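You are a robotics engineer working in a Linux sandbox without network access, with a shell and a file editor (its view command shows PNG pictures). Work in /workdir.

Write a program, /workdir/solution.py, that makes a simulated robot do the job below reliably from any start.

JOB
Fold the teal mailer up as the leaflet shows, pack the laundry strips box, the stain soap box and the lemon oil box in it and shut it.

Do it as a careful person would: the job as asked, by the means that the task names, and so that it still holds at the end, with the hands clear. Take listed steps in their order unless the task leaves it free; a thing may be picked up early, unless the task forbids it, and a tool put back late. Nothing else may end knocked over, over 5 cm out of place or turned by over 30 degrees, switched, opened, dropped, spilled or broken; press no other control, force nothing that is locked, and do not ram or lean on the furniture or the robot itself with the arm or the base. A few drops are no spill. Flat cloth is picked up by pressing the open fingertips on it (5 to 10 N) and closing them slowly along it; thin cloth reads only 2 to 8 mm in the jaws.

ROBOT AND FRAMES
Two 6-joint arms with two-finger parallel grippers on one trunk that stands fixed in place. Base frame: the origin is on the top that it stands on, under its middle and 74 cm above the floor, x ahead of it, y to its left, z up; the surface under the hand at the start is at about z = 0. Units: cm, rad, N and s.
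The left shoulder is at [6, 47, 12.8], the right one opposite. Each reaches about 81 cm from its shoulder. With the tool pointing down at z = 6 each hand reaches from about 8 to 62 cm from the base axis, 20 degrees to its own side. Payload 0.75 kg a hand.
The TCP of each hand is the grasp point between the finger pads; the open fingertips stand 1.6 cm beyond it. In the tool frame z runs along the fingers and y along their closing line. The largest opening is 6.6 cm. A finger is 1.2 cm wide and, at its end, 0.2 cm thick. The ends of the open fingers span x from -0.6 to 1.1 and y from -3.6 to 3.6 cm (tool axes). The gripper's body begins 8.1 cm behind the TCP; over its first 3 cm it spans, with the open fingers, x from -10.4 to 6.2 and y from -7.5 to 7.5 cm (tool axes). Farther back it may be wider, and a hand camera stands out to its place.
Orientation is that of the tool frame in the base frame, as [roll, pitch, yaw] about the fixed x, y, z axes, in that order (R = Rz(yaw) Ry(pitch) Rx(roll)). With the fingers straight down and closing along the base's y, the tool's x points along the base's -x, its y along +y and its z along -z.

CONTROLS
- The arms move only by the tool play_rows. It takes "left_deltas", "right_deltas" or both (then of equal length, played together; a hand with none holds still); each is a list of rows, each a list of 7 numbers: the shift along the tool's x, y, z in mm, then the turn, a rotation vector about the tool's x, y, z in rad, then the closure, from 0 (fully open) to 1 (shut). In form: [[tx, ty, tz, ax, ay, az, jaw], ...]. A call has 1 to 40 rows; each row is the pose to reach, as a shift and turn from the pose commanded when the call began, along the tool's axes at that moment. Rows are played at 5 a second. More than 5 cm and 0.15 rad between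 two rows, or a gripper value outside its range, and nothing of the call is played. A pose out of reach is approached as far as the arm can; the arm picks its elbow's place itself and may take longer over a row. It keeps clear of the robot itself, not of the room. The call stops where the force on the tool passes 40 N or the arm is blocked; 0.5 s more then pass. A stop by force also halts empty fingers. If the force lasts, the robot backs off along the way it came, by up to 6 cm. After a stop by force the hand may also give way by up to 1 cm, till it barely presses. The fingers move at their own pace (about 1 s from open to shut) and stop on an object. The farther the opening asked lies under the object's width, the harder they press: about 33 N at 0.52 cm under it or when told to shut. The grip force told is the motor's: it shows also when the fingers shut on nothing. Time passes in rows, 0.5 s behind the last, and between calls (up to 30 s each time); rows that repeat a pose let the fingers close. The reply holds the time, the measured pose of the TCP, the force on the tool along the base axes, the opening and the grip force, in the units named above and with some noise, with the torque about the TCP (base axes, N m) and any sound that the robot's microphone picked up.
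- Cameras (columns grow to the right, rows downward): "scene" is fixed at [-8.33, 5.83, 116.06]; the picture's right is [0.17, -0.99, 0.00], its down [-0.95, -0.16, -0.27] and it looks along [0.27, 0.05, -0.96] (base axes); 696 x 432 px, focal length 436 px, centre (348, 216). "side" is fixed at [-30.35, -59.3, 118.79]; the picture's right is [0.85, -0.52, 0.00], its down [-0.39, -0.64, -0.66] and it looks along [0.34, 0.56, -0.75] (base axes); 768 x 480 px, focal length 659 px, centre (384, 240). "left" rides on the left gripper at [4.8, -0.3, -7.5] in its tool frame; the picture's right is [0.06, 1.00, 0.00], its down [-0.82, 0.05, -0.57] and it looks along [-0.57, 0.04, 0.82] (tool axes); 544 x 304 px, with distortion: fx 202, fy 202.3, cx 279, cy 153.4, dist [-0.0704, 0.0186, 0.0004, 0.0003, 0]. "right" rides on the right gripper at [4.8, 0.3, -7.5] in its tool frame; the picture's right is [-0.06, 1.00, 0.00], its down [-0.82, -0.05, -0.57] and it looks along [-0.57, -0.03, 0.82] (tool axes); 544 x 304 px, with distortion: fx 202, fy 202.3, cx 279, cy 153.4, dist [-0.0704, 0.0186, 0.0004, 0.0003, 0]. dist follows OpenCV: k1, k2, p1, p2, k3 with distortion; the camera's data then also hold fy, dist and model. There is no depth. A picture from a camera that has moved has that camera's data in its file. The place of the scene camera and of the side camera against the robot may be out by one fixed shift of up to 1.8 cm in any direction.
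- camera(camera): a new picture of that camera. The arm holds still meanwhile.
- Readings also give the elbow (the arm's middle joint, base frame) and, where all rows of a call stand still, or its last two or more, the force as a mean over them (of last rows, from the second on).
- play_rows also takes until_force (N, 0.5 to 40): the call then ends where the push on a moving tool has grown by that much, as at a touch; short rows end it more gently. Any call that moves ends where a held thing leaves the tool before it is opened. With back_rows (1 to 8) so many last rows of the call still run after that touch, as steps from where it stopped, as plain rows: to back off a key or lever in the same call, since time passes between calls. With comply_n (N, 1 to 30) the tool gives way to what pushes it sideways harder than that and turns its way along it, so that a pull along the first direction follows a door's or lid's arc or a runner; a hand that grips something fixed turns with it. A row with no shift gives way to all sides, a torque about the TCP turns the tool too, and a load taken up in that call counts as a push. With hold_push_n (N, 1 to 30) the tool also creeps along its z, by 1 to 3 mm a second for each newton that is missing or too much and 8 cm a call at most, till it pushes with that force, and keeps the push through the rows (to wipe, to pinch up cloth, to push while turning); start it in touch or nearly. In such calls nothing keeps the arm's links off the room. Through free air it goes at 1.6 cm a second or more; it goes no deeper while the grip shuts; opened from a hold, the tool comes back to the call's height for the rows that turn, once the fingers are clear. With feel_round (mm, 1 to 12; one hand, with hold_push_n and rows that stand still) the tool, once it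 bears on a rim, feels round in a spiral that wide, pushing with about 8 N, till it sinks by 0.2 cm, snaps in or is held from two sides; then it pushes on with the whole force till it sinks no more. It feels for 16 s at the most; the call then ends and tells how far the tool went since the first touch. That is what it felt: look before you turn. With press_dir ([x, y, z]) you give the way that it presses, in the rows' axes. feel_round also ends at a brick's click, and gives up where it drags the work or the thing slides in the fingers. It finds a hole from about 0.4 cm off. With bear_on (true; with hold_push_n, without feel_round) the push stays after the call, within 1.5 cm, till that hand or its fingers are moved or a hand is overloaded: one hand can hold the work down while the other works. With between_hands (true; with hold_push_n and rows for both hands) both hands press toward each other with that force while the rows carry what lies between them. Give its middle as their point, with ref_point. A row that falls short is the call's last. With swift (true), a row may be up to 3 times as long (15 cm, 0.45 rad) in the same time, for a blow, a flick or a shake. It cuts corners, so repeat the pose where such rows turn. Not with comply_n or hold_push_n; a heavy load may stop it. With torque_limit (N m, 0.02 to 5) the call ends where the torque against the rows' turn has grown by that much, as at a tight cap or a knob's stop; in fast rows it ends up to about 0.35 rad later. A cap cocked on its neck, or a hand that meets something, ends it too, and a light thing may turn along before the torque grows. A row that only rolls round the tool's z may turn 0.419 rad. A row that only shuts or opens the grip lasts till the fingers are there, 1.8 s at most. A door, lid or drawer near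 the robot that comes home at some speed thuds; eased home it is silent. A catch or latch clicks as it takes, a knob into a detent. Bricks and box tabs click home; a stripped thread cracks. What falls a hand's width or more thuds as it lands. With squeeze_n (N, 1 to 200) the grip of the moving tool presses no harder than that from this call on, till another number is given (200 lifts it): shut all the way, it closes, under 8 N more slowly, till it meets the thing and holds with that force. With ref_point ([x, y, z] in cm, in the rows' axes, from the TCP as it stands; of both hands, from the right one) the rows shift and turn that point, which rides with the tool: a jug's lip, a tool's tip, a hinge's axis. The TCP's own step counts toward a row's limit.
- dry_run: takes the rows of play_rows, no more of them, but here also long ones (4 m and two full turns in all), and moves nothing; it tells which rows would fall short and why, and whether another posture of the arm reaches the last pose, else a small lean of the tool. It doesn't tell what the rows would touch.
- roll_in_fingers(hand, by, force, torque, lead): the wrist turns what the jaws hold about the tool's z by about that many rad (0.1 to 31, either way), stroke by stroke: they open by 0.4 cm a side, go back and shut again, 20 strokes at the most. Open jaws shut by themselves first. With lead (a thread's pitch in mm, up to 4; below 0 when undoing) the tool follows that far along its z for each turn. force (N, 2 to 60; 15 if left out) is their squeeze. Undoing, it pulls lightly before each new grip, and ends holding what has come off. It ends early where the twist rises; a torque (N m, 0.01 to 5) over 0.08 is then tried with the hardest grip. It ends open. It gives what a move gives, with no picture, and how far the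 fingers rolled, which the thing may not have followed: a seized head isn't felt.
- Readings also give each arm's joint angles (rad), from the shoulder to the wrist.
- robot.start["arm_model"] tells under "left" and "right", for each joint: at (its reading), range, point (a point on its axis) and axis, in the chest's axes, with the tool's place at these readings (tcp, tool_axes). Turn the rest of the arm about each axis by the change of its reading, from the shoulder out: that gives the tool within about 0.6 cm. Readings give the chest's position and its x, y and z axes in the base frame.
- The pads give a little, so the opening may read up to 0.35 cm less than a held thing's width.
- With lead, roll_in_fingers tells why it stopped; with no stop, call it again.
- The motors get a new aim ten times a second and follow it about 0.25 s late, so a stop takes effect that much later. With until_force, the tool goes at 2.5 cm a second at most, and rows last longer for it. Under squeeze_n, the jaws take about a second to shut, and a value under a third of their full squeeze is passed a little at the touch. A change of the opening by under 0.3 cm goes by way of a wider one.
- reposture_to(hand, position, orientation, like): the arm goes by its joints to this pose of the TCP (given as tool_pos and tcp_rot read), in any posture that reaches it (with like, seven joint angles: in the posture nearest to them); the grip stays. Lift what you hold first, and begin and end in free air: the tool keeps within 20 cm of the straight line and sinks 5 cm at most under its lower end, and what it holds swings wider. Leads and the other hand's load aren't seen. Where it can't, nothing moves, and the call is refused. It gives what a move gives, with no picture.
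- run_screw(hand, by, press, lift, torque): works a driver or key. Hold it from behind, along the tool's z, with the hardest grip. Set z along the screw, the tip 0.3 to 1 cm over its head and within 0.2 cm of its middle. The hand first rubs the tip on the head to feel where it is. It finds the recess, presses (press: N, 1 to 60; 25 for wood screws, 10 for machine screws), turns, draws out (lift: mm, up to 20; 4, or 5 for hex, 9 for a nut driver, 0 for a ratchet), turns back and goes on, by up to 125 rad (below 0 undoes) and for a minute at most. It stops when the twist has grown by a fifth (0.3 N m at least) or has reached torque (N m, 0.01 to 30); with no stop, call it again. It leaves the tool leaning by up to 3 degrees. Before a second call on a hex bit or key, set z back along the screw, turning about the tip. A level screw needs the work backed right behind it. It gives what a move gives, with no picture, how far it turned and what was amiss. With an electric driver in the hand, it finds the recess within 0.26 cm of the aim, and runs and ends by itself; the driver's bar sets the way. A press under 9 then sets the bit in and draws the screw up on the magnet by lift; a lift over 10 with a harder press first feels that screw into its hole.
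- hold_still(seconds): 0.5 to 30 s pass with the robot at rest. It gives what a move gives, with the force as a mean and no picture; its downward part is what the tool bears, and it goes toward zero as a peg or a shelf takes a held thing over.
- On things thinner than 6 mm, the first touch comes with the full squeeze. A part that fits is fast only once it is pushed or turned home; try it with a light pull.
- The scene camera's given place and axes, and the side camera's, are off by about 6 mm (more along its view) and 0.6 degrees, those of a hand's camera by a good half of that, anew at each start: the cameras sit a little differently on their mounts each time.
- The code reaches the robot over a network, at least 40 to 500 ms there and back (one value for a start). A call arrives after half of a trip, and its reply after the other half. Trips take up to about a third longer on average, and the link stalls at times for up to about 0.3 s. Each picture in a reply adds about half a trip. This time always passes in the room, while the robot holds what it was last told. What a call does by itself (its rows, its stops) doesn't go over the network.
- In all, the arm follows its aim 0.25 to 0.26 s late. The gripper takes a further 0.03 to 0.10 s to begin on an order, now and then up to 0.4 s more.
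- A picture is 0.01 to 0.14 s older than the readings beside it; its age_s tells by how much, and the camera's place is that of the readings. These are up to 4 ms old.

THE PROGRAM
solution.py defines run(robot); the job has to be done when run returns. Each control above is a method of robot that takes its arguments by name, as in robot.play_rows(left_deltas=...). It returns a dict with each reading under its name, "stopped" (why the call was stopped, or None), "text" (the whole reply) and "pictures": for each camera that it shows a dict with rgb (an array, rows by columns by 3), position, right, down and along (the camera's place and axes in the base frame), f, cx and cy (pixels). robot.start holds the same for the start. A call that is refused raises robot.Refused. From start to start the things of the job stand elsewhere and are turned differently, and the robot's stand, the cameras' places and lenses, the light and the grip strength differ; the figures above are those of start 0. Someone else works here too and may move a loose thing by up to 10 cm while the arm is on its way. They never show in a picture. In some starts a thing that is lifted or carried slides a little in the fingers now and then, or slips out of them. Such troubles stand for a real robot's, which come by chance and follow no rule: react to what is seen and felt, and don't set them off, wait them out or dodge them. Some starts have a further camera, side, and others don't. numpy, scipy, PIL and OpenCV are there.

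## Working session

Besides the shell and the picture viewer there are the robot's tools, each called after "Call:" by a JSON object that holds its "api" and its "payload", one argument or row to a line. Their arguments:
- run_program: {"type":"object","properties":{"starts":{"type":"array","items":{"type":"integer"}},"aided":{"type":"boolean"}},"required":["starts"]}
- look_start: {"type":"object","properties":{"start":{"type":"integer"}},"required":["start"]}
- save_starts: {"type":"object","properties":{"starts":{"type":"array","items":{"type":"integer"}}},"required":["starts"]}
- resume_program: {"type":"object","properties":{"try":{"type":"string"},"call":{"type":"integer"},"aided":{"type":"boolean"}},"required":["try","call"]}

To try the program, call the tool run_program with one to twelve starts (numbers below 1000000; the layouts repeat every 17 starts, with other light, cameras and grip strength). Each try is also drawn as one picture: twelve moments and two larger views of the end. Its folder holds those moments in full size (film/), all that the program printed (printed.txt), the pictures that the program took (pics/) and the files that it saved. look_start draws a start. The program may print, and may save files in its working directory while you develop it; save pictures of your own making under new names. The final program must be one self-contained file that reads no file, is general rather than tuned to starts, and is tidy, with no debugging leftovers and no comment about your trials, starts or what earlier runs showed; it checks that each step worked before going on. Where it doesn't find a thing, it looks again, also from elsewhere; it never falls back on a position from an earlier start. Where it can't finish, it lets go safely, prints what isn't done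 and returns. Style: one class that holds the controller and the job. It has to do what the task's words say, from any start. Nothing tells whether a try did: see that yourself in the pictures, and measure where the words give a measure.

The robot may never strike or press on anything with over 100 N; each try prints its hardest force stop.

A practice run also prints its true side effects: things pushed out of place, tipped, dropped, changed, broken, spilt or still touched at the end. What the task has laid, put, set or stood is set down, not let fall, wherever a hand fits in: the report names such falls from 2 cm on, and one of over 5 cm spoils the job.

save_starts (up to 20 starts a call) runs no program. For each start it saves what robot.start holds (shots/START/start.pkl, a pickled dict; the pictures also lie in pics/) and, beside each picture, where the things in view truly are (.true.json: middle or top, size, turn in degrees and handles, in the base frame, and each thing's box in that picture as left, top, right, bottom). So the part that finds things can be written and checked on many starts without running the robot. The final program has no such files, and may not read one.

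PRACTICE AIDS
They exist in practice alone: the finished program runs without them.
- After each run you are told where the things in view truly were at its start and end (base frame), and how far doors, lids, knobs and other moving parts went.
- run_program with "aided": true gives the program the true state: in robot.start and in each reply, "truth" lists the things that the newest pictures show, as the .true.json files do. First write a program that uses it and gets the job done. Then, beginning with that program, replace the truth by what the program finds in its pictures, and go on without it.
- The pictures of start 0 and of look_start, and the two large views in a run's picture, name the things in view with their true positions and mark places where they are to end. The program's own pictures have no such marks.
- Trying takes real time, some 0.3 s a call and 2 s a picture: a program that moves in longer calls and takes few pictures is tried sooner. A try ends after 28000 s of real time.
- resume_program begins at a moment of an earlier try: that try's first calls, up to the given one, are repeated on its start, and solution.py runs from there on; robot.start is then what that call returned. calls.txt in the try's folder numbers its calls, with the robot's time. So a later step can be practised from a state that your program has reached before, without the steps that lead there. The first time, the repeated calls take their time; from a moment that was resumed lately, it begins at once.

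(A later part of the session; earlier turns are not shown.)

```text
truly, at the end (base frame, cm): teal mailer middle [27.8, -7.0, 0.2], turned -106.0 degrees; laundry strips box middle [26.8, -12.3, 1.1], turned 164.0 degrees; stain soap box middle [30.0, -2.0, 1.2], turned 164.0 degrees; lemon oil box middle [28.3, -7.1, 1.2], turned 164.0 degrees; teal mailer right wall top middle [25.0, -16.6, 7.3], turned to 82.6 degrees (shut 90.0, open 0.0); teal mailer right front ear middle [21.4, -15.6, 3.8], turned to 89.5 degrees (shut 90.0, open 0.0); teal mailer right lid wing middle [25.8, -15.9, 4.3], turned to 91.7 degrees (shut 90.0, open 0.0); teal mailer right inner wall middle [25.1, -16.2, 3.8], turned to 96.7 degrees (shut 90.0, open 0.0); teal mailer right outer wall middle [24.9, -16.9, 3.7], turned to 89.6 degrees (shut 90.0, open 0.0); teal mailer lid middle [28.2, -7.1, 7.0], turned to 94.8 degrees (shut 90.0, open 0.0); teal mailer front wall middle [21.4, -5.1, 3.7], turned to 85.8 degrees (shut 90.0, open 0.0); teal mailer tuck flap middle [22.1, -5.3, 3.6], turned to 84.4 degrees (shut 90.0, open 0.0); teal mailer left wall top middle [30.5, 2.7, 7.3], turned to 82.6 degrees (shut 90.0, open 0.0); teal mailer left front ear middle [26.9, 3.7, 3.8], turned to 89.5 degrees (shut 90.0, open 0.0); teal mailer back wall middle [34.1, -8.8, 3.7], turned to 87.3 degrees (shut 90.0, open 0.0); small black board middle [9.7, -29.4, 0.5], turned 82.0 degrees
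truly, parts that move: teal mailer right lid wing turns from 90 (shut) to 0 (open) degrees: 0 at the start, 0 to 172 on the way, 91.7 at the end; teal mailer right back ear turns from 90 (shut) to 0 (open) degrees: 0 at the start, 0 to 142.5 on the way, 89.5 at the end; teal mailer right inner wall turns from 90 (shut) to 0 (open) degrees: 0 at the start, 0 to 101.5 on the way, 96.7 at the end; teal mailer right wall top turns from 90 (shut) to 0 (open) degrees: 0 at the start, -0.1 to 82.7 on the way, 82.6 at the end; teal mailer right outer wall turns from 90 (shut) to 0 (open) degrees: 0 at the start, 0 to 90.3 on the way, 89.6 at the end; teal mailer lid turns from 90 (shut) to 0 (open) degrees: -0 at the start, -0 to 94.8 on the way, 94.8 at the end; teal mailer back wall turns from 90 (shut) to 0 (open) degrees: -0 at the start, -0.5 to 89.5 on the way, 87.3 at the end; teal mailer tuck flap turns from 90 (shut) to 0 (open) degrees: -0 at the start, -0 to 127.3 on the way, 84.4 at the end
The mailer is folded, packed and shut.

start 115: the program ran to its end; ended at 1287 s after 783 calls; force stops 0; side effects: none; picture: runs/090_start115/film.png
truly, at the start (base frame, cm): teal mailer middle [11.2, 21.4, 0.2], turned -81.0 degrees; laundry strips box middle [1.9, -29.4, 1.7], turned 99.0 degrees; teal mailer inside top [11.6, 21.5, 0.3], turned -81.0 degrees; stain soap box middle [10.9, -27.9, 1.8], turned 99.0 degrees; lemon oil box middle [19.3, -26.5, 1.8], turned 99.0 degrees; teal mailer right lid wing middle [32.6, 12.7, 0.2], turned to 0.0 degrees (shut 90.0, open 0.0); teal mailer right back ear middle [22.9, 10.2, 0.2], turned to 0.0 degrees (shut 90.0, open 0.0); teal mailer lid middle [30.8, 24.4, 0.2], turned to -0.0 degrees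 (shut 90.0, open 0.0); teal mailer right wall top middle [13.9, 3.8, 0.2], turned to 0.0 degrees (shut 90.0, open 0.0); teal mailer right inner wall middle [14.5, 0.1, 0.2], turned to 0.0 degrees (shut 90.0, open 0.0); teal mailer tuck flap middle [40.1, 25.8, 0.2], turned to -0.0 degrees (shut 90.0, open 0.0); teal mailer right outer wall middle [13.3, 7.7, 0.2], turned to 0.0 degrees (shut 90.0, open 0.0); teal mailer back wall middle [21.1, 22.9, 0.2], turned to -0.0 degrees (shut 90.0, open 0.0); teal mailer left lid wing middle [29.0, 36.1, 0.2], turned to 0.0 degrees (shut 90.0, open 0.0); teal mailer right front ear middle [3.5, 7.2, 0.2], turned to -0.0 degrees (shut 90.0, open 0.0); teal mailer left back ear middle [19.0, 35.6, 0.2], turned to 0.0 degrees (shut 90.0, open 0.0)
truly, at the end (base frame, cm): teal mailer middle [32.8, -7.2, 0.2], turned -119.0 degrees; laundry strips box middle [30.6, -12.3, 1.1], turned 151.0 degrees; teal mailer inside top [33.2, -7.4, 0.3], turned -119.0 degrees; stain soap box middle [36.1, -3.0, 1.2], turned 150.0 degrees; lemon oil box middle [33.6, -7.6, 1.2], turned 151.0 degrees; teal mailer right wall top middle [27.9, -16.0, 7.3], turned to 82.7 degrees (shut 90.0, open 0.0); teal mailer left wall top middle [37.7, 1.5, 7.3], turned to 81.1 degrees (shut 90.0, open 0.0); teal mailer right front ear middle [24.7, -14.2, 3.7], turned to 89.5 degrees (shut 90.0, open 0.0); teal mailer left front ear middle [34.5, 3.3, 3.7], turned to 89.6 degrees (shut 90.0, open 0.0); teal mailer right lid wing middle [28.8, -15.3, 4.4], turned to 93.3 degrees (shut 90.0, open 0.0); teal mailer right inner wall middle [28.1, -15.6, 3.8], turned to 96.7 degrees (shut 90.0, open 0.0); teal mailer right outer wall middle [27.7, -16.3,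 3.7], turned to 89.6 degrees (shut 90.0, open 0.0); teal mailer front wall middle [27.0, -4.0, 3.7], turned to 86.5 degrees (shut 90.0, open 0.0); teal mailer tuck flap middle [27.6, -4.3, 3.6], turned to 85.2 degrees (shut 90.0, open 0.0); teal mailer lid middle [33.2, -7.4, 7.0], turned to 94.0 degrees (shut 90.0, open 0.0); teal mailer left lid wing middle [37.6, 0.5, 4.4], turned to 92.7 degrees (shut 90.0, open 0.0)
truly, parts that move: teal mailer right lid wing turns from 90 (shut) to 0 (open) degrees: 0 at the start, 0 to 172 on the way, 93.3 at the end; teal mailer right back ear turns from 90 (shut) to 0 (open) degrees: 0 at the start, 0 to 146.1 on the way, 89.6 at the end; teal mailer lid turns from 90 (shut) to 0 (open) degrees: -0 at the start, -0 to 94.1 on the way, 94 at the end; teal mailer right wall top turns from 90 (shut) to 0 (open) degrees: 0 at the start, -0.1 to 82.8 on the way, 82.7 at the end; teal mailer right inner wall turns from 90 (shut) to 0 (open) degrees: 0 at the start, 0 to 102 on the way, 96.7 at the end; teal mailer tuck flap turns from 90 (shut) to 0 (open) degrees: -0 at the start, -0 to 128.7 on the way, 85.2 at the end; teal mailer right outer wall turns from 90 (shut) to 0 (open) degrees: 0 at the start, -0.1 to 90.3 on the way, 89.6 at the end; teal mailer back wall turns from 90 (shut) to 0 (open) degrees: -0 at the start, -0.1 to 89.8 on the way, 88.1 at the end
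Starting the step afresh: stopped (right hand): the held thing left the tool; the commanded pose is now the measured one
The mailer is folded, packed and shut.
```

```bash
cd /workdir; ls runs/090_start106 runs/090_start106/pics | head -30; for s in 106 108 109 111 105; do echo == $s; grep -n -i "force on the tool" runs/090_start$s/calls.txt | cut -c1-250; done; sed -n 440,450p runs/090_start106/calls.txt | cut -c1-400; cat tmp/sw.py; cat tmp/sw2.py
```

```text
runs/090_start106:
calls.txt
film
film.png
pics
printed.txt
solution.py

runs/090_start106/pics:
000_left.json
000_left.png
000_right.json
000_right.png
000_scene.json
000_scene.png
000_side.json
000_side.png
001_scene.json
001_scene.png
002_scene.json
002_scene.png
003_scene.json
003_scene.png
005_left.json
005_left.png
008_left.json
008_left.png
010_left.json
010_left.png
013_left.json
== 106
== 108
== 109
== 111
== 105
440 676.5 s play_rows
441 678.1 s reposture_to
442 679.5 s reposture_to
443 681.3 s play_rows
444 681.5 s camera
445 681.7 s camera
446 681.9 s camera
447 684.8 s play_rows
448 686.3 s play_rows
449 687.3 s play_rows
450 696.0 s play_rows
import sys,pickle; sys.path.insert(0,'/workdir/dev')
from job import *
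np.set_printoptions(precision=2,suppress=True,linewidth=200)
_,_,calls=pickle.load(open(f'/workdir/runs/{sys.argv[1]}/records.pkl','rb')); h=sys.argv[2]; t0=0; side=sys.argv[5] if len(sys.argv)>5 else h
for c in calls:
    r=c['reading']; dt=r['time_s']-t0; t0=r['time_s']
    if int(sys.argv[3])<=c['n']<=int(sys.argv[4]) and c['control']=='play_rows':
        q=np.degrees(np.delete(r[h+'_joint angles'],2))*JOINT_SIGN[h]+c['errors'][ERRORS_OF[h]][:6]; M=turn(UP,c['place'][2]); P,R=forward(h,q)[:2]; A=forward(h,c['aim'][h])[0]
        p=(P-c['place']*(1,1,0))@M; f=vec(*r[h+'_force'])@M; T={x['name'][12:]:x for x in r['truth'] if 'teal' in x['name']}
        g=lambda k:T.get(k,{}).get('now')
        m=T.get('',{})
        print(c['n'],f"dt{dt:.1f}",p.round(1),'err',((P-A)@M).round(1),'F',f.round(),f"w{r[h+'_grip_width']} g{r[h+'_gripper_force']}",'o',g(side+' outer wall'),'t',g(side+' wall top'),'i',g(side+' inner wall'),'eF',g(side+' front ear'),'eB',g(side+' back ear'),'F',g('front wall'),'B',g('back wall'),m.get('centre'),m.get('yaw'),m.get('tilt'),r.get('heard') or '')
import sys,pickle,glob,re; sys.path.insert(0,'/workdir/dev')
from job import *
np.set_printoptions(precision=2,suppress=True,linewidth=200)
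for run in sorted(sum([glob.glob(f'/workdir/runs/{a}*') for a in sys.argv[1:]],[])):
    try: _,_,calls=pickle.load(open(run+'/records.pkl','rb'))
    except Exception: continue
    L=open(run+'/log.txt').read()
    st={int(m.group(2)):int(m.group(1)) for m in re.finditer(r'(\d+) == (\d+)',L)}
    for k,h in((8,'right'),(9,'left')):
        if k not in st: continue
        on=False; out=[]; pre=None
        for c in calls:
            if not st[k]<c['n']<st.get(k+1,9999) or c['control']!='play_rows': continue
            r=c['reading']; T={x['name'][12:]:x for x in r['truth'] if 'teal' in x['name']}; g=lambda k:T.get(k,{}).get('now')
            q=np.degrees(np.delete(r[h+'_joint angles'],2))*JOINT_SIGN[h]+c['errors'][ERRORS_OF[h]][:6]; M=turn(UP,c['place'][2]); P,R=forward(h,q)[:2]; A=forward(h,c['aim'][h])[0]
            p=(P-c['place']*(1,1,0))@M
            if not on and (g(h+' inner wall') or 0)>80: on=True; out.append(f"PRE{pre} p{p.round(1)} e{((P-A)@M).round(1)}")
            if not on: pre=(g(h+' outer wall'),g(h+' wall top'),g(h+' inner wall'),'F',g('front wall'))
            if on:
                out.append(f"({g(h+' wall top')},{g(h+' inner wall')} F{g('front wall') or ''} B{g('back wall') or ''} w{r[h+'_grip_width']} z{p[2]:.1f}{' CLICK' if r.get('heard') else ''})")
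                if r.get('heard') or len(out)>5: break
        print(run.split('/')[-1],h[0],*out)
```

View /workdir/runs/090_start111/film.png

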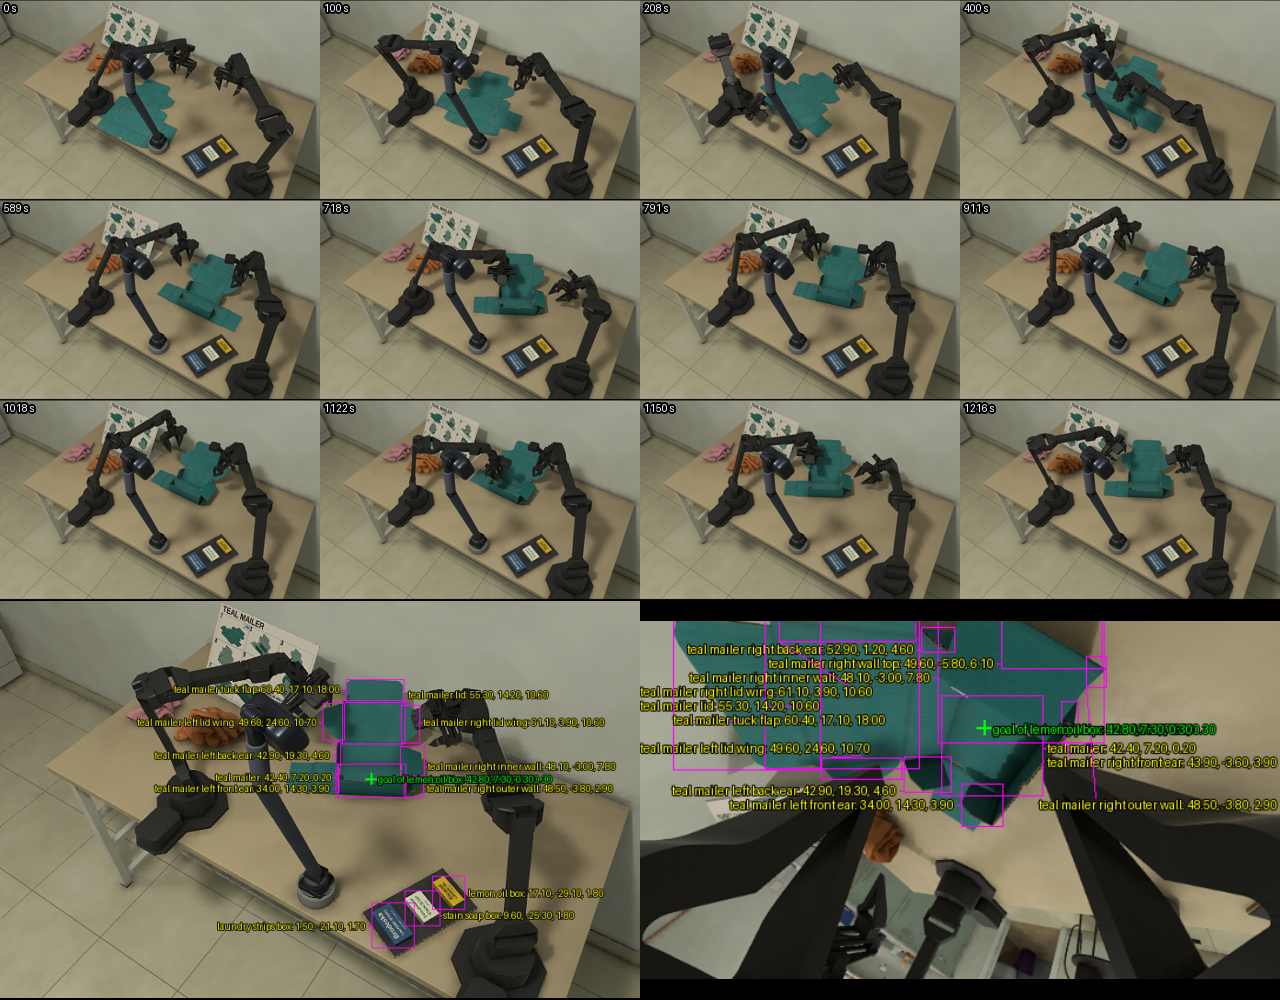

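```bash
cd /workdir && (timeout 100 python tmp/sw2.py 088 089 | grep " r " | cut -c1-420); for s in 106 108 109 111; do echo == $s; awk '{printf "%s%s", ($3=="camera"?"c":($3=="reposture_to"?"R":($3=="play_rows"? sprintf(" %d:%.1f ",$1,$2-t):"h"))), ""; t=$2}' runs/090_start$s/calls.txt | python -c "
import sys,re
s=sys.stdin.read()
i=[m.start() for m in re.finditer(r' (\d+):',s) if int(m.group(1))>330][0]
print(s[i:i+1700].replace('  ',' '))"; done
```

```text
088_start34 r PRE(86.6, 5.8, 5.0, 'F', None) p[10.  -1.1  1.9] e[0.  0.2 0.1] (69.3,110.7 F B91.2 w0.87 z1.9) (67.8,108.3 F B91.2 w1.33 z2.6) (68.3,111.7 F B91.2 w0.89 z2.6) (68.4,111.6 F B91.2 w0.88 z1.8) (67.7,108.5 F B91.2 w1.31 z2.7)
088_start36 r PRE(86.0, 4.4, 3.8, 'F', None) p[ 9.2 -1.1  2.8] e[-0.9  0.2  1. ] (75.8,95.5 F89.3 B w1.65 z2.8) (77.7,102.0 F B87.4 w1.37 z2.8) (78.3,101.9 F89.5 B w0.88 z3.0) (80.2,100.0 F B87.3 w0.89 z2.7 CLICK)
088_start39 r PRE(85.4, 4.4, 3.8, 'F', None) p[ 9.3 -1.2  2.6] e[-0.8  0.1  0.8] (84.3,82.9 F89.3 B87.8 w2.06 z2.6) (74.9,97.0 F89.3 B87.8 w1.57 z3.1) (74.2,98.0 F89.3 B87.8 w1.56 z3.1) (74.0,98.5 F89.3 B88.0 w1.74 z1.5) (70.6,104.6 F89.3 B88.1 w1.42 z2.6)
088_start40 r PRE(83.3, 4.7, 4.0, 'F', None) p[ 9.2 -1.2  2.3] e[-0.8  0.1  0.5] (75.7,95.8 F86.1 B w1.7 z2.3) (69.3,109.5 F B89.8 w1.34 z2.9) (70.1,109.9 F86.1 B w0.9 z3.0) (82.8,97.6 F85.6 B w0.92 z1.1 CLICK)
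088_start41 r PRE(85.4, 4.7, 4.0, 'F', None) p[ 9.4 -1.2  2.4] e[-0.7  0.1  0.5] (71.7,102.5 F B88.4 w1.42 z2.4) (69.3,109.6 F B88.3 w1.34 z2.7) (70.1,109.9 F B88.3 w0.89 z2.8) (80.8,99.5 F B88.0 w0.93 z1.6 CLICK)
088_start42 r PRE(86.7, 5.4, 4.7, 'F', None) p[ 9.6 -0.9  2.5] e[-0.5  0.4  0.7] (77.9,92.2 F89.1 B w1.78 z2.5) (71.6,102.6 F89.1 B w1.42 z2.7) (71.4,103.0 F89.1 B w1.41 z2.8) (71.1,103.7 F89.2 B w1.43 z1.6) (69.5,107.5 F B89.3 w1.48 z3.1)
088_start43 r PRE(85.1, 5.7, 4.9, 'F', None) p[ 9.4 -1.   2.4] e[-0.7  0.3  0.5] (73.8,98.7 F B90.7 w1.57 z2.4) (80.2,100.0 F B90.6 w1.32 z2.8 CLICK)
088_start44 r PRE(85.5, 5.3, 4.6, 'F', None) p[ 9.4 -1.   2.4] e[-0.7  0.3  0.6] (74.7,97.3 F88.2 B w1.56 z2.4) (79.8,99.5 F B90.4 w1.33 z2.7) (80.7,99.6 F88.0 B w0.92 z2.9 CLICK)
088_start46 r PRE(85.6, 5.2, 4.4, 'F', None) p[ 9.4 -1.1  2.5] e[-0.7  0.2  0.7] (76.0,95.2 F88.0 B w1.68 z2.5) (80.4,99.1 F B89.7 w1.32 z2.9 CLICK)
088_start47 r PRE(85.4, 5.3, 4.5, 'F', None) p[ 9.4 -1.1  2.4] e[-0.7  0.2  0.6] (76.1,95.1 F87.6 B w1.69 z2.4) (78.4,100.9 F B88.5 w1.27 z2.8) (79.6,100.7 F B88.5 w0.85 z2.9) (80.2,100.1 F B88.5 w0.9 z2.6 CLICK)
088_start48 r PRE(84.9, 4.6, 3.9, 'F', None) p[ 9.4 -1.4  1.9] e[-0.6 -0.1  0. ] (68.8,110.7 F86.1 B91.2 w1.06 z1.9) (65.0,111.7 F85.5 B91.2 w1.31 z2.8) (65.0,114.9 F85.5 B91.2 w0.87 z2.9) (65.4,114.4 F85.0 B91.2 w0.92 z1.7) (62.8,115.2 F85.0 B w1.31 z2.9)
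089_start34 r PRE(86.5, 5.8, 5.0, 'F', None) p[ 9.7 -1.   2.5] e[-0.4  0.3  0.7] (74.3,97.8 F89.0 B w1.58 z2.5) (71.4,102.9 F B91.1 w1.41 z2.7) (71.1,103.5 F B91.1 w1.38 z2.7) (71.0,103.9 F B91.1 w1.42 z1.6) (69.7,106.6 F B91.2 w1.33 z3.1)
089_start35 r PRE(85.4, 4.4, 3.8, 'F', None) p[-10.5   2.9   3.8] e[-0.4 -0.1 -0.5] (71.8,102.1 F84.9 B w0.21 z3.8) (69.5,108.2 F B89.7 w0.21 z3.8) (70.0,110.0 F B89.7 w0.21 z3.8) (80.3,100.1 F B89.7 w0.21 z3.8 CLICK)
089_start37 r PRE(84.0, 5.1, 4.5, 'F', None) p[ 9.5 -1.3  2.7] e[-0.6 -0.   0.8] (69.2,109.5 F86.6 B w1.02 z2.7) (78.7,100.6 F B87.9 w1.31 z3.2) (79.7,100.6 F B87.9 w0.88 z3.2) (80.4,99.9 F B87.9 w0.86 z2.4 CLICK)
089_start38 r PRE(85.4, 5.4, 4.6, 'F', None) p[ 9.7 -1.   2.5] e[-0.3  0.3  0.7] (71.4,102.8 F85.9 B w1.41 z2.5) (69.3,109.5 F B87.3 w1.32 z2.7) (70.4,109.6 F85.9 B w0.85 z2.9) (81.5,98.8 F B87.4 w0.95 z1.4 CLICK)
089_start39 r PRE(85.0, 4.6, 3.9, 'F', None) p[ 9.3 -1.1  2.4] e[-0.7  0.2  0.6] (80.5,88.6 F85.5 B88.1 w1.9 z2.4) (72.7,100.6 F85.5 B88.2 w1.51 z2.9) (72.0,101.9 F85.5 B88.2 w1.41 z3.0) (71.7,102.5 F85.7 B88.2 w1.55 z1.2) (69.4,109.4 F85.7 B88.3 w1.31 z3.1)
089_start45 r PRE(85.9, 4.6, 4.0, 'F', None) p[ 9.4 -0.8  2.5] e[-0.6  0.5  0.7] (76.3,94.7 F87.0 B w1.68 z2.5) (78.2,101.1 F86.8 B w1.3 z2.6) (79.6,100.7 F86.8 B w0.87 z2.7) (80.3,100.0 F86.2 B w0.9 z2.1 CLICK)
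089_start48 r PRE(84.9, 4.5, 3.9, 'F', None) p[ 9.6 -1.3  2.5] e[-0.5 -0.   0.7] (69.6,110.6 F B91.0 w0.88 z2.5) (69.2,109.7 F B91.1 w1.35 z2.9) (69.5,110.5 F B91.1 w0.88 z3.0) (80.7,99.7 F86.8 B w0.9 z1.7 CLICK)
089_start49 r PRE(86.0, 4.7, 4.0, 'F', None) p[ 9.5 -0.9  2.5] e[-0.5  0.4  0.7] (75.3,96.3 F88.8 B w1.66 z2.5) (69.2,109.6 F B90.9 w1.24 z2.6) (75.1,105.1 F B90.9 w0.84 z2.9) (80.4,99.9 F B90.9 w0.88 z2.4 CLICK)
089_start50 r PRE(86.5, 5.3, 4.4, 'F', None) p[ 9.4 -1.   2.5] e[-0.6  0.3  0.7] (75.8,95.4 F87.7 B w1.69 z2.5) (78.2,101.1 F B90.7 w1.27 z2.6) (79.5,100.7 F B90.8 w0.9 z2.7) (80.5,99.8 F B90.8 w0.9 z1.5 CLICK)
089_start57 r PRE(84.2, 4.6, 4.0, 'F', None) p[ 9.4 -1.3  2.1] e[-0.6  0.   0.3] (69.2,109.8 F B84.7 w1.0 z2.1) (69.3,109.4 F B84.8 w1.38 z2.9) (69.7,110.3 F B84.8 w0.85 z2.9) (74.9,105.3 F B84.8 w0.89 z1.8) (74.3,105.0 F B84.9 w1.29 z2.9)
089_start59 r PRE(86.4, 5.0, 4.4, 'F', None) p[ 9.4 -1.   2.5] e[-0.6  0.3  0.7] (77.5,92.9 F89.0 B w1.71 z2.5) (69.6,106.9 F89.0 B w1.28 z2.7) (69.4,107.9 F89.0 B w1.12 z2.8) (81.6,98.7 F B90.9 w0.93 z1.5 CLICK)
089_start64 r PRE(84.2, 5.4, 4.7, 'F', None) p[ 9.3 -1.1  2.3] e[-0.7  0.2  0.5] (73.6,99.4 F86.7 B w1.59 z2.3) (70.7,104.3 F B88.2 w1.36 z2.5) (70.2,105.4 F B88.2 w1.28 z2.7) (69.6,107.0 F B88.2 w1.3 z1.4) (69.4,108.8 F B88.2 w1.28 z3.0)
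== 106
== 108
== 109
== 111Traceback (most recent call last):
  File "<string>", line 4, in <module>
    i=[m.start() for m in re.finditer(r' (\d+):',s) if int(m.group(1))>330][0]
      ~~~~~~~~~~~~~~~~~~~~~~~~~~~~~~~~~~~~~~~~~~~~~~~~~~~~~~~~~~~~~~~~~~~~~^^^
IndexError: list index out of range
Traceback (most recent call last):
  File "<string>", line 4, in <module>
    i=[m.start() for m in re.finditer(r' (\d+):',s) if int(m.group(1))>330][0]
      ~~~~~~~~~~~~~~~~~~~~~~~~~~~~~~~~~~~~~~~~~~~~~~~~~~~~~~~~~~~~~~~~~~~~~^^^
IndexError: list index out of range
Traceback (most recent call last):
  File "<string>", line 4, in <module>
    i=[m.start() for m in re.finditer(r' (\d+):',s) if int(m.group(1))>330][0]
      ~~~~~~~~~~~~~~~~~~~~~~~~~~~~~~~~~~~~~~~~~~~~~~~~~~~~~~~~~~~~~~~~~~~~~^^^
IndexError: list index out of range
Traceback (most recent call last):
  File "<string>", line 4, in <module>
    i=[m.start() for m in re.finditer(r' (\d+):',s) if int(m.group(1))>330][0]
      ~~~~~~~~~~~~~~~~~~~~~~~~~~~~~~~~~~~~~~~~~~~~~~~~~~~~~~~~~~~~~~~~~~~~~^^^
IndexError: list index out of range
```

```bash
cd /workdir && grep -E "== (8|9)" runs/088_start34/log.txt runs/088_start48/log.txt runs/089_start34/log.txt runs/089_start48/log.txt runs/089_start57/log.txt | cut -c1-120; a=$(grep -E "== 8" runs/088_start34/log.txt | grep -oE "[0-9]+ == 8" | cut -d' ' -f1); python tmp/sw.py 088_start34 right $((a+20)) $((a+110)) | cut -c1-210
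```

```text
runs/088_start34/log.txt:395 == 8 fold the right side wall  cpu 69
runs/088_start48/log.txt:374 == 8 fold the right side wall  cpu 58
runs/089_start34/log.txt:425 == 8 fold the right side wall  cpu 78
runs/089_start34/log.txt:493 == 9 fold the left side wall  cpu 87
runs/089_start48/log.txt:323 == 8 fold the right side wall  cpu 52
runs/089_start48/log.txt:380 == 9 fold the left side wall  cpu 61
runs/089_start57/log.txt:348 == 8 fold the right side wall  cpu 60
runs/089_start57/log.txt:414 == 9 fold the left side wall  cpu 70
415 dt1.3 [14.1  2.8 21. ] err [ 0.1 -0.  -0.1] F [ 0. -2. -2.] w6.56 g0.0 o None t None i None eF 86.8 eB 81.9 F None B 41.3 [35.6, -5.0, 0.2] -60.0 0 
417 dt1.7 [26.5 -1.3  8.7] err [ 0.1  0.  -0.2] F [ 0. -1.  2.] w0.02 g24.3 o 0.3 t -0.0 i 0.0 eF 86.8 eB None F None B 41.3 [35.6, -5.0, 0.2] -60.0 0 
421 dt2.2 [26.5 -1.2  8.7] err [ 0.1  0.  -0.2] F [-0. -1.  2.] w0.02 g24.4 o 0.3 t -0.0 i 0.0 eF None eB None F None B 41.3 [35.6, -5.0, 0.2] -60.0 0 
422 dt1.4 [26.5 -1.2  8.7] err [ 0.1  0.  -0.2] F [0. 0. 1.] w0.02 g25.0 o 0.2 t -0.0 i 0.0 eF None eB None F None B 41.4 [35.6, -5.0, 0.2] -60.0 0 
423 dt3.1 [26.5 -1.2  8.7] err [ 0.1  0.  -0.2] F [-1.  0.  1.] w0.02 g24.8 o None t -0.0 i 0.0 eF None eB None F 87.5 B 82.8 [35.6, -5.0, 0.2] -59.0 0 
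427 dt2.8 [26.5 -1.6  8.6] err [ 0.1 -0.  -0.3] F [ 0. -0.  1.] w0.02 g24.9 o None t -0.0 i 0.0 eF None eB None F 87.5 B 82.7 [35.6, -4.9, 2.0] -59.0 10 
428 dt1.9 [22.7 -1.4  4. ] err [ 0.3 -0.1  0. ] F [ 3.  5. -1.] w0.02 g24.4 o 3.6 t 2.4 i 2.2 eF None eB None F None B 82.8 [35.5, -4.9, 2.0] -60.0 11 
429 dt2.0 [22.6 -1.3  4.1] err [ 0.2 -0.   0.1] F [ 2.  4. -2.] w0.02 g24.7 o 16.6 t 9.9 i 9.1 eF None eB None F None B 82.7 [35.5, -5.0, 0.2] -60.0 0 
430 dt3.8 [12.4 -1.3  8.6] err [0.2 0.  0.3] F [3. 3. 1.] w5.49 g0.0 o 86.5 t 5.8 i 5.1 eF 89.2 eB 88.9 F None B None [35.3, -5.0, 0.2] -61.0 0 
431 dt1.1 [12.4 -1.3  8.6] err [0.2 0.  0.3] F [2. 1. 1.] w5.49 g0.0 o 86.6 t 5.8 i 5.0 eF 89.2 eB 89.5 F None B None [35.3, -5.0, 0.2] -61.0 0 
432 dt8.1 [10.  -1.1  1.9] err [0.  0.2 0.1] F [-2.  6. -0.] w0.87 g7.0 o 90.0 t 69.3 i 110.7 eF 89.6 eB 89.6 F None B 91.2 [35.3, -5.0, 0.2] -61.0 0 
433 dt1.2 [ 9.9 -1.3  2.6] err [-0.1 -0.  -0.2] F [-1. -0.  0.] w1.33 g1.0 o 89.9 t 67.8 i 108.3 eF 89.6 eB 89.6 F None B 91.2 [35.4, -5.0, 0.2] -61.0 0 
434 dt1.2 [10.1 -1.2  2.6] err [ 0.   0.1 -0.1] F [-1.  2. -5.] w0.89 g9.9 o 90.0 t 68.3 i 111.7 eF 89.7 eB 89.6 F None B 91.2 [35.4, -5.0, 0.3] -61.0 1 
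435 dt1.7 [10.2 -1.1  1.8] err [0.1 0.2 0.2] F [ 0. -1. 18.] w0.88 g12.4 o 90.0 t 68.4 i 111.6 eF 89.7 eB 89.6 F None B 91.2 [35.4, -5.1, 0.2] -61.0 0 
436 dt1.4 [ 9.9 -1.3  2.7] err [-0.1 -0.  -0.2] F [-1.  1. -4.] w1.31 g1.1 o 90.0 t 67.7 i 108.5 eF 89.6 eB 89.6 F None B 91.2 [35.3, -5.1, 0.2] -61.0 1 
437 dt1.3 [10.1 -1.3  2.7] err [ 0.  -0.  -0.2] F [ 1.  1. -0.] w0.82 g19.5 o 90.0 t 68.0 i 112.0 eF 89.7 eB 89.7 F None B 91.2 [35.4, -5.1, 0.3] -61.0 1 
438 dt2.0 [10.1 -1.3  2.3] err [0.  0.  0.8] F [ 1. -8. 27.] w0.82 g20.4 o 90.0 t 68.5 i 111.5 eF 89.6 eB 89.6 F None B 91.2 [35.3, -5.1, 0.2] -61.0 0 
439 dt1.3 [ 9.9 -1.2  2.9] err [-0.1  0.1 -0.1] F [-1.  0. -3.] w1.23 g0.1 o 89.9 t 67.8 i 108.7 eF 89.6 eB 89.6 F None B 91.2 [35.4, -5.1, 0.2] -61.0 0 
440 dt1.2 [10.1 -1.2  3. ] err [0.1 0.1 0. ] F [-1.  2.  1.] w0.83 g14.1 o 90.0 t 68.1 i 111.9 eF 89.7 eB 89.7 F None B 91.2 [35.4, -5.1, 0.3] -61.0 1 
441 dt2.1 [10.1 -1.2  1.7] err [0.1 0.1 0.2] F [-1. -1. 24.] w0.88 g16.0 o 90.0 t 68.6 i 111.4 eF 89.6 eB 89.6 F None B 91.2 [35.3, -5.1, 0.2] -61.0 0 
442 dt1.0 [ 9.9 -1.7  1.6] err [-0.2 -0.4 -0.3] F [-0.  1.  1.] w1.41 g1.0 o 89.9 t 67.6 i 108.2 eF 89.6 eB 89.6 F 87.2 B None [35.3, -5.2, 0.2] -61.0 0 
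443 dt1.1 [ 9.9 -1.6  1.7] err [-0.2 -0.3 -0.1] F [-1.  3. -2.] w3.02 g0.0 o 89.8 t 67.5 i 101.1 eF 89.6 eB 89.6 F 87.3 B None [35.3, -5.2, 0.2] -61.0 0 
445 dt1.6 [ 9.8 -5.1  9.2] err [-0.  -0.2 -0.3] F [-2.  3. -1.] w3.02 g0.1 o 88.9 t 65.5 i 66.5 eF 89.5 eB 89.5 F None B 91.2 [35.3, -5.2, 0.2] -62.0 0 
447 dt0.8 [ 9.7 -5.2  9.3] err [-0.1 -0.2 -0.2] F [-0.  4. -1.] w3.02 g0.1 o 57.5 t 38.6 i 66.3 eF 86.9 eB 88.3 F None B 91.1 [35.3, -5.2, 0.2] -62.0 0 
448 dt2.2 [ 9.7 -5.2  9.4] err [-0.1 -0.2 -0.1] F [-1.  3. -2.] w3.02 g0.0 o 57.2 t 38.5 i 66.4 eF 86.9 eB 83.6 F 87.3 B 60.1 [35.3, -5.2, 0.2] -62.0 0 
449 dt1.5 [ 9.8 -5.2  9.3] err [-0.1 -0.3 -0.2] F [-1.  2. -2.] w3.02 g0.1 o 57.1 t 38.5 i 66.4 eF 86.9 eB 83.6 F 87.3 B None [35.3, -5.2, 0.2] -62.0 0 
452 dt2.0 [ 9.8 -5.2  9.4] err [-0.1 -0.3 -0.1] F [-0.  2. -1.] w3.02 g0.0 o 57.0 t 38.4 i 66.3 eF 86.9 eB 83.5 F 87.3 B 59.6 [35.3, -5.2, 0.2] -62.0 0 
454 dt1.7 [13.6  1.1 22.2] err [-0.1  0.   0. ] F [-0. -0.  0.] w6.61 g0.1 o 51.1 t 38.0 i 65.9 eF 86.9 eB 82.5 F None B None [35.3, -5.2, 0.2] -62.0 0 
459 dt1.3 [13.5  2.1 22.2] err [-0.1  0.   0. ] F [-0.  1.  0.] w6.61 g0.1 o None t 38.0 i 65.9 eF None eB None F None B 50.7 [35.3, -5.2, 0.2] -62.0 0 
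464 dt2.3 [18.2 -1.9 11.8] err [-0.  -0.   0.1] F [ 1.  3. -1.] w6.61 g0.0 o 51.1 t 38.0 i 65.9 eF 86.9 eB None F None B 50.7 [35.3, -5.2, 0.2] -62.0 0 
465 dt1.4 [18.2 -1.9 11.8] err [-0.  -0.   0.1] F [ 1.  2. -1.] w6.61 g0.1 o 50.8 t 38.0 i 65.9 eF 86.9 eB None F None B 50.3 [35.3, -5.1, 0.2] -61.0 0 
466 dt2.3 [18.2 -1.9 11.9] err [-0.  -0.   0.1] F [ 0.  2. -1.] w6.61 g0.1 o 50.7 t 38.0 i 65.9 eF 86.9 eB None F None B 83.1 [35.2, -5.2, 0.2] -61.0 0 
470 dt2.6 [12.5 -1.3  6.3] err [ 0.  -0.   0.1] F [-1. -1.  1.] w6.61 g0.1 o 51.7 t 38.4 i 67.7 eF 86.9 eB 82.2 F None B None [35.2, -5.2, 0.2] -61.0 0 
471 dt3.8 [ 8.5 -1.   6.7] err [0.3 0.3 0.5] F [ 3. -5.  4.] w4.75 g1.3 o 87.5 t 37.4 i 73.5 eF 89.3 eB 120.6 F None B None [35.3, -5.1, 0.2] -61.0 0 
472 dt1.1 [ 8.5 -1.1  6.5] err [0.2 0.2 0.3] F [ 2. -4.  0.] w4.69 g0.4 o 87.7 t 40.2 i 73.6 eF 89.3 eB 89.5 F None B None [35.3, -5.0, 0.2] -61.0 0 
473 dt3.6 [10.  -1.1  1.9] err [-0.   0.2  0.1] F [-3.  5. -1.] w1.3 g0.4 o 90.3 t 58.6 i 118.5 eF 89.9 eB 89.9 F None B 91.2 [35.2, -5.0, 0.2] -61.0 0 
474 dt1.6 [ 9.9 -1.3  2.8] err [-0.2 -0.   0.1] F [-1.  0.  0.] w1.32 g0.9 o 90.1 t 58.5 i 116.6 eF 89.7 eB 89.7 F 87.1 B None [35.2, -5.1, 0.2] -62.0 1 
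475 dt1.4 [10.1 -1.3  2.8] err [0.1 0.  0.1] F [-0.  2. -0.] w0.86 g9.6 o 90.4 t 59.6 i 119.9 eF 90.0 eB 90.0 F None B 91.2 [35.2, -5.1, 0.3] -61.0 1 
476 dt1.7 [10.1 -1.2  1.6] err [0.1 0.1 0.1] F [ 1. -1. 16.] w0.89 g11.8 o 90.3 t 60.8 i 118.8 eF 90.0 eB 90.0 F None B 91.2 [35.1, -5.1, 0.2] -62.0 0 
477 dt1.4 [ 9.9 -1.2  2.8] err [-0.1  0.1 -0.1] F [-2.  1. -4.] w1.28 g0.5 o 90.2 t 59.7 i 116.1 eF 89.8 eB 89.8 F None B 91.2 [35.1, -5.2, 0.2] -62.0 0 
478 dt1.4 [10.1 -1.2  2.8] err [ 0.1  0.1 -0. ] F [-1.  1. -0.] w0.83 g14.3 o 90.3 t 60.2 i 119.4 eF 90.0 eB 90.0 F None B 91.2 [35.1, -5.2, 0.3] -62.0 1 
479 dt1.9 [10.1 -1.2  1.9] err [0.1 0.1 0.4] F [ 1. -3. 22.] w0.91 g15.5 o 90.3 t 61.2 i 118.5 eF 90.0 eB 90.0 F None B 91.2 [35.1, -5.2, 0.2] -62.0 0 
480 dt1.6 [ 9.9 -1.2  2.8] err [-0.1  0.1 -0.2] F [-0.  1. -4.] w1.3 g0.6 o 90.2 t 60.5 i 115.5 eF 89.8 eB 89.8 F None B 91.2 [35.0, -5.2, 0.3] -62.0 1 
481 dt1.3 [10.1 -1.1  3. ] err [ 0.   0.2 -0. ] F [ 0.  1. -0.] w0.82 g12.6 o 90.3 t 60.7 i 119.0 eF 90.0 eB 90.0 F None B 91.2 [35.0, -5.2, 0.3] -62.0 1 
482 dt2.2 [10.1 -1.2  1.6] err [0.  0.1 0.1] F [-1.  3. 20.] w0.91 g13.6 o 90.3 t 61.6 i 118.1 eF 89.9 eB 89.9 F None B 91.2 [34.9, -5.2, 0.2] -62.0 0 
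483 dt1.2 [10.  -1.4  1.6] err [-0.1 -0.1 -0.2] F [-1.  1. -2.] w1.86 g1.4 o 90.2 t 61.0 i 113.3 eF 89.8 eB 89.8 F None B 91.2 [34.9, -5.3, 0.2] -62.0 0 
484 dt1.0 [ 9.9 -1.4  1.7] err [-0.2 -0.1 -0.1] F [-1.  1. -2.] w3.03 g0.9 o 90.1 t 60.7 i 108.2 eF 89.7 eB 89.7 F None B 91.2 [34.9, -5.3, 0.2] -62.0 0 
486 dt1.5 [ 9.9 -4.8  9.3] err [-0.  -0.1 -0.1] F [-1.  3. -2.] w3.02 g0.0 o 52.2 t 38.4 i 70.9 eF 87.1 eB 88.1 F None B 91.2 [34.8, -5.3, 0.2] -63.0 0 
488 dt0.8 [ 9.9 -4.8  9.3] err [-0.  -0.2 -0.1] F [-1.  3. -1.] w3.02 g0.0 o 51.4 t 38.4 i 70.6 eF 86.9 eB 87.9 F None B 91.0 [34.8, -5.3, 0.2] -63.0 0 
489 dt1.7 [ 9.9 -4.8  9.4] err [-0.  -0.1 -0.1] F [-1.  2. -1.] w3.02 g0.0 o 51.3 t 38.1 i 70.3 eF 86.9 eB 83.8 F 87.1 B 60.4 [34.8, -5.3, 0.2] -63.0 0 
490 dt1.6 [ 9.9 -4.9  9.3] err [ 0.  -0.2 -0.1] F [-1.  3. -2.] w3.02 g0.0 o 51.3 t 38.1 i 70.2 eF 86.9 eB 83.8 F 87.1 B None [34.8, -5.3, 0.2] -63.0 0 
495 dt1.4 [ 9.9 -4.9  9.4] err [-0.  -0.2 -0.1] F [-2.  2. -1.] w3.02 g0.1 o 51.2 t 38.0 i 69.8 eF 86.9 eB 83.7 F 87.1 B 59.4 [34.8, -5.3, 0.2] -63.0 0 
500 dt2.0 [13.7  1.4 22.4] err [0.  0.  0.2] F [ 1. -3. -2.] w6.57 g0.1 o 50.6 t 37.0 i 68.0 eF 86.9 eB 83.7 F None B None [34.8, -5.3, 0.2] -63.0 0 
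505 dt1.4 [13.6  2.5 22.3] err [0.  0.  0.1] F [-1. -1. -1.] w6.57 g0.1 o None t 37.0 i 68.0 eF None eB None F None B 51.5 [34.8, -5.3, 0.2] -63.0 0 
```

```bash
cd /workdir && cat > tmp/tl.py <<'E'
import sys
for s in sys.argv[1:]:
    t=0;out=''
    for l in open(f'/workdir/runs/090_start{s}/calls.txt'):
        p=l.split()
        if not p[0].isdigit(): continue
        n,tt,c=int(p[0]),float(p[1]),p[3]
        out+= {'camera':'c','reposture_to':'R','hold_still':'H'}.get(c) or f' {tt-t:.1f}'
        if n%20==0: out+=f'[{n}]'
        t=tt
    i=out.index('[340]'); print(s,out[i:i+1250],'\n')
E
python tmp/tl.py 106 108 109 111 110
```

```text
106 [340] 1.6R 1.4RcccR 1.5R 1.8ccc 2.8 1.5 1.0 8.7 6.0 0.9[360]R 1.6R 0.9 1.4 1.7R 1.5R 2.3cccRR 1.4ccc 2.8[380] 1.8 1.0 5.5 0.8 0.9 1.8 1.7R 1.4RcccR 1.7R 1.8ccc[400] 2.9 1.4 1.4 8.7 1.8 1.5R 1.7R 0.9 1.4 1.6R 1.6R 2.3cccR[420] 1.5ccc 2.9 1.5 1.0 2.6 0.8 0.8 2.3 1.7R 1.5RcccR 1.5[440]RR 1.8ccc 2.9 1.5 1.0 8.7 6.0 0.9R 1.7R 0.9 1.4 1.6R 1.9[460]R 1.4cccR 1.4ccc 2.9 1.5 1.1 2.0 0.8 0.9 1.8 1.7R 1.4[480]cccR 1.5R 1.8ccc 2.8 1.5 1.4 8.7 1.8 1.6R 1.7R 0.9[500] 1.8 1.7R 1.8R 1.5cccR 1.5ccc 2.8 1.4 1.1 3.0 0.9 0.8[520] 1.4 1.7R 1.5RcccR 1.4R 1.8ccc 2.1 1.4 3.4cc[540]c 2.6 2.1 2.0 3.9 1.0 8.3 1.7 1.1 1.8 1.5 1.0 2.0 2.3 1.5 2.4 0.8 2.2 1.2 2.1[560] 0.8 2.2 1.2 2.5 1.0 1.3R 1.7R 0.9 1.4 1.7RR 1.4R 1.6ccc[580]R 1.4Rccc 2.3 1.5 2.4ccc 2.5 3.8 1.1 3.4 1.3 1.2 1.8 2.0[600] 1.2 2.1 2.4 1.2 2.3 0.8 1.7 1.2 2.1 0.8 1.7 1.2 2.3 1.5 1.2R 1.7R 0.9 1.4[620] 1.7RRR 1.4R 2.3cccR 1.4ccc 2.8 1.5 1.2 2.9 0.8[640] 0.9 1.4 1.7R 1.5RcccR 1.4ccc 2.9 1.5 1.0 2.5 0.8 0.9[660] 1.8 1.8R 1.4RcccR 1.5Rccc 2.4 1.6 2.5ccc[680] 2.6 4.7 1.2 3.5 1.2 1.3 1.8 1.4 1.3 2.0 2.6 1.9 2.2 0.8 1.7 1.4 2.1 0.8 1.7 1.2[700] 2.3 1.1 1.4R 1.6R 0.8 1.5 1.7RRR 1.9R 2.3cccR 1.4[720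]ccc 2.9 1.4 1.0 3.5 0.8 0.9 1.4 1.7R 1.4RcccR 1.5R[740]ccc 2.3 1.4 2.5ccc 2.6 4.6 1.1 3.9 1.8 1.2 1.8 1.5 1 

108 [340]cR 1.4ccc 2.8 1.5 1.2 1.6 0.9 0.8 1.4 1.6R 1.4cccR[360] 1.4R 1.8ccc 2.9 1.3 1.3 8.6 1.8 1.4R 1.6R 0.8 1.4 1.6R 1.8[380]R 1.4cccR 1.4R 1.8ccc 2.0 1.4 3.2ccc 2.6 2.0[400] 2.0 3.8 1.0 8.5R 0.8 1.7 1.4 1.8 1.4 1.6 2.0 1.6 1.4 2.2 0.8 2.1 1.2 2.0 1.0[420] 1.6 1.3 2.1 1.1 1.3R 2.1R 0.8 1.4 1.8RR 1.4R 1.6cccR[440] 1.4Rccc 2.4 1.4 2.5ccc 2.6 3.4 1.0 1.3R 1.0 1.4 1.6R[460] 0.8 1.4 1.6RR 1.4R 1.0cccR 1.3ccc 2.9 1.4 1.2 2.6[480] 0.8 0.8 1.4 1.6RR 1.4cccR 1.4Rccc 2.3 1.4 3.3c[500]cc 2.4 4.4 1.1 4.2RR 2.1R 0.8 1.4 2.1RRRR 1.4RR[520]RRRcccRcccRR 1.6cccRRRR[540]R 1.4cccRRR 1.4cccRRRR 1.5ccc[560]RR 1.4cccRR 1.4cccRR 1.4ccc 

109 [340]R 1.8ccc 3.0 1.5 1.0 2.1 0.9 0.8 1.5 1.6R 1.5cccR 1.5[360]R 1.8ccc 2.1 1.4 3.3ccc 2.6 2.1 2.1 3.8 1.1 8.2 1.3 1.3 1.8[380] 1.5 1.2 2.1 1.8 1.5 2.3 0.8 1.5 1.5 2.0 1.0 1.4 1.5 2.3 1.3 1.3R 1.7R 0.8[400] 1.5 1.9RR 1.5R 1.5cccR 1.9Rccc 2.3 1.4 2.5c[420]cc 2.5 3.8 1.1 1.8R 0.9 1.4 1.7R 0.8 1.5 1.6RR 1.5Rcc[440]cR 1.4ccc 3.0 1.4 1.1 2.7 0.9 0.8 1.5 1.6RR 1.4ccc[460]R 1.5Rccc 2.3 1.4 2.5ccc 2.5 3.9 1.0 3.6 1.9 1.0 1.9 1.9[480] 1.3 1.8R 0.8 1.5 1.6R 0.8 1.5 1.7RRR 1.4R 1.6cccR[500] 1.5ccc 2.9 1.5 1.0 2.7 0.8 0.9 1.5 1.6RR 1.7cccR 1.7[520]Rccc 2.1 1.7 3.3ccc 2.5 4.0 1.0 3.7 1.3 1.4 1.9 2.0 1.5 2.0[540] 2.2 1.2 2.3 0.9 2.1 1.7 2.0 0.9 1.7 1.2 2.3 1.6 1.2R 1.6R 0.9 1.4 1.7R[560]RR 1.5R 1.5cccR 1.5ccc 3.1 1.4 1.3 2.6 0.9 0.9 1.4[580] 1.7RR 1.5cccR 1.5ccc 3.1 1.5 1.0 2.7 0.8 0.9 1.5 1.6[600]RR 1.5cccR 1.5Rccc 2.1 1.6 3.3ccc 2.5 3.9[620] 1.0 3.5 1.7 1.5 1.9 1.4 1.8 2.0 1.7 1.2 2.3 0.9 1.6 1.3 2.0 0.9 1.7 1.5 2.2 1.6[640] 1.3R 1.7R 0.8 1.5 1.6RRRR 1.4R 1.6cccR 1.5R[660]ccc 2.1 1.5 3.2ccc 2.6 3.9 1.0 2.6R 1.0 1.5 1.7R 0.9 1.5[680] 1.6RRR 1.4R 1.0ccc 

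111 [340] 1.5R 1.7R 1.0 1.5 1.6R 1.9R 2.0cccR 1.5ccc 3.0[360] 1.4 1.1 2.7 0.9 0.9 1.5 1.7RR 2.0cccR 1.4R 1.9ccc[380] 2.1 1.7 3.5ccc 2.7 2.1 2.1 3.9 1.1 9.0 2.0 1.5 1.9 1.5 1.6 2.1 1.5 1.5[400] 2.2 1.1 2.0 1.6 2.1 0.9 1.7 1.3 2.3 1.0 1.3R 1.8R 0.9 1.9 1.7RRR[420] 1.5R 1.9cccR 1.4Rccc 2.4 1.5 2.5ccc 2.8 3.9[440] 1.1 2.2R 1.1 1.5 1.7R 0.9 2.4 1.7RR 1.4RcccR 1.5c[460]cc 3.0 1.6 1.3 2.7 0.9 0.9 1.4 1.7RR 2.4cccR 1.7Rc[480]cc 2.3 1.5 2.6ccc 2.5 4.4 1.3 4.8R 0.9 1.9 1.6 1.9 2.4 1.1 2.1[500] 1.6 1.5 2.3 0.9 2.2 1.3 2.2 0.9 1.5 1.5 2.4 1.6 1.3R 1.7R 1.0 1.5 1.7R[520]R 1.5R 2.4cccR 1.6ccc 2.9 1.7 1.3 3.0 0.9 0.8 2.4 1.7[540]R 2.3cccR 1.5ccc 2.9 1.5 1.1 1.5 0.9 0.9 2.3 1.7RR[560] 1.5cccR 1.5Rccc 2.3 1.5 3.5ccc 2.9 3.9 1.1 4.0[580]R 0.9 1.8 1.5 1.9 2.0 1.3 2.1 1.5 1.3 2.3 1.0 2.2 1.3 2.2 0.9 1.5 1.5 2.3 1.6[600] 1.3R 1.8R 0.9 1.5 1.8RR 1.5R 2.0cccR 1.5Rcc[620]c 2.4 1.7 2.5ccc 2.8 3.9 1.3 3.6R 1.4 1.9 1.4 1.9 1.5 1.3 2.1 1.8[640] 1.3 2.3 0.8 1.7 1.5 2.1 0.9 1.7 1.5 2.3 1.7 1.3R 1.7R 0.9 1.5 1.7RR[660]RR 1.5R 2.2cccR 1.6ccc 3.0 1.9 1.3 3.3 0.9 0.9 1.6[680] 1.7R 1.5RcccR 1.6Rccc 2.3 1.5 2.5ccc 2.5[700] 4.0 1.1 3.5 1.8 1.3 1.9 1.5 1.4 2.1 1.7 1.4 2.5 1.0 1.9 1.3 2.1 0.9 1.8 1.5 2.5[720] 1.1 1.3R 1.7R 1.0 1.8 1.7R 1.5R 1.9ccc 

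110 [340]cR 1.4ccc 2.8 1.5 1.0 2.1 0.8 0.8 1.9 1.6R 2.2cccR[360] 1.5R 1.8ccc 2.0 1.5 3.2ccc 2.7 2.1 2.0 3.8 1.1 8.2 1.2 1.4[380] 1.9 0.8 1.7R 1.6R 0.8 2.3 1.7RR 1.4R 1.9cccRRR[400]R 1.5ccc 2.2 1.4 0.9 3.3 0.9 0.8 1.4 1.6RR 1.4cccR[420] 1.4R 1.8ccc 2.1 1.6 0.8ccc 2.7 2.0 2.0 3.8 8.3 1.2 1.4 1.8[440] 1.4 1.3R 1.6R 0.8 1.5 1.6R 1.6R 1.4ccccccRR[460]c 2.0c 2.2 1.7 2.0Rcccc 2.8 1.6 1.2 2.6ccccR[480]RccccccRRc 1.8c 2.3 1.6 2.0Rcccc[500] 2.8 1.7 1.2 3.2ccccRRccccccR 1.2c 1.8[520]c 2.3 2.0 2.1Rcccc 2.3 1.7 1.0 2.2ccccRRc[540]ccR 1.4ccc 2.0 1.5 0.8 2.0 0.8 0.9 1.8 1.7R 1.4ccc[560]RR 1.4RRR 1.5ccc 2.3 1.4 1.0 1.6 1.5 8.0 4.0R 0.8 1.4[580] 1.6R 0.8 2.3 1.6R 1.5R 1.9cccR 1.7ccc 2.1 1.4 0.8[600] 2.6 0.9 0.8 1.4 1.6RR 1.5cccR 1.5RRR 1.8ccc[620] 2.2 1.4 0.9 7.6 2.0 1.7R 1.6R 0.8 1.5 1.6R 1.4RRRccc[640]R 1.8ccc 2.0 1.5 0.8 2.0 0.8 0.9 2.2 1.7R 1.5cccR 1.4[660]ccc 2.3 1.4 0.8 1.5 0.8 0.8 1.4 1.7R 1.5cccR 1.5RR[680] 1.8ccc 2.1 1.4 0.8 7.5 2.5 2.5R 1.7R 0.8 1.5 1.6RRR 1.5[700]cccRRR 1.4RR 1.8ccc 2.0 1.5 0.8 7.4 2.1 2.0R[720] 1.6R 0.9 1.4 1.6RRRRRR 1.4cccR 1.4ccc[740] 2.2 1.4 0.9 2.8 0.9 0.8 1.8 1.7RR 1.6RcccRRRRR[760]ccc 9.7 2.8 1.2H 2.1R 1.6RRccc 
```

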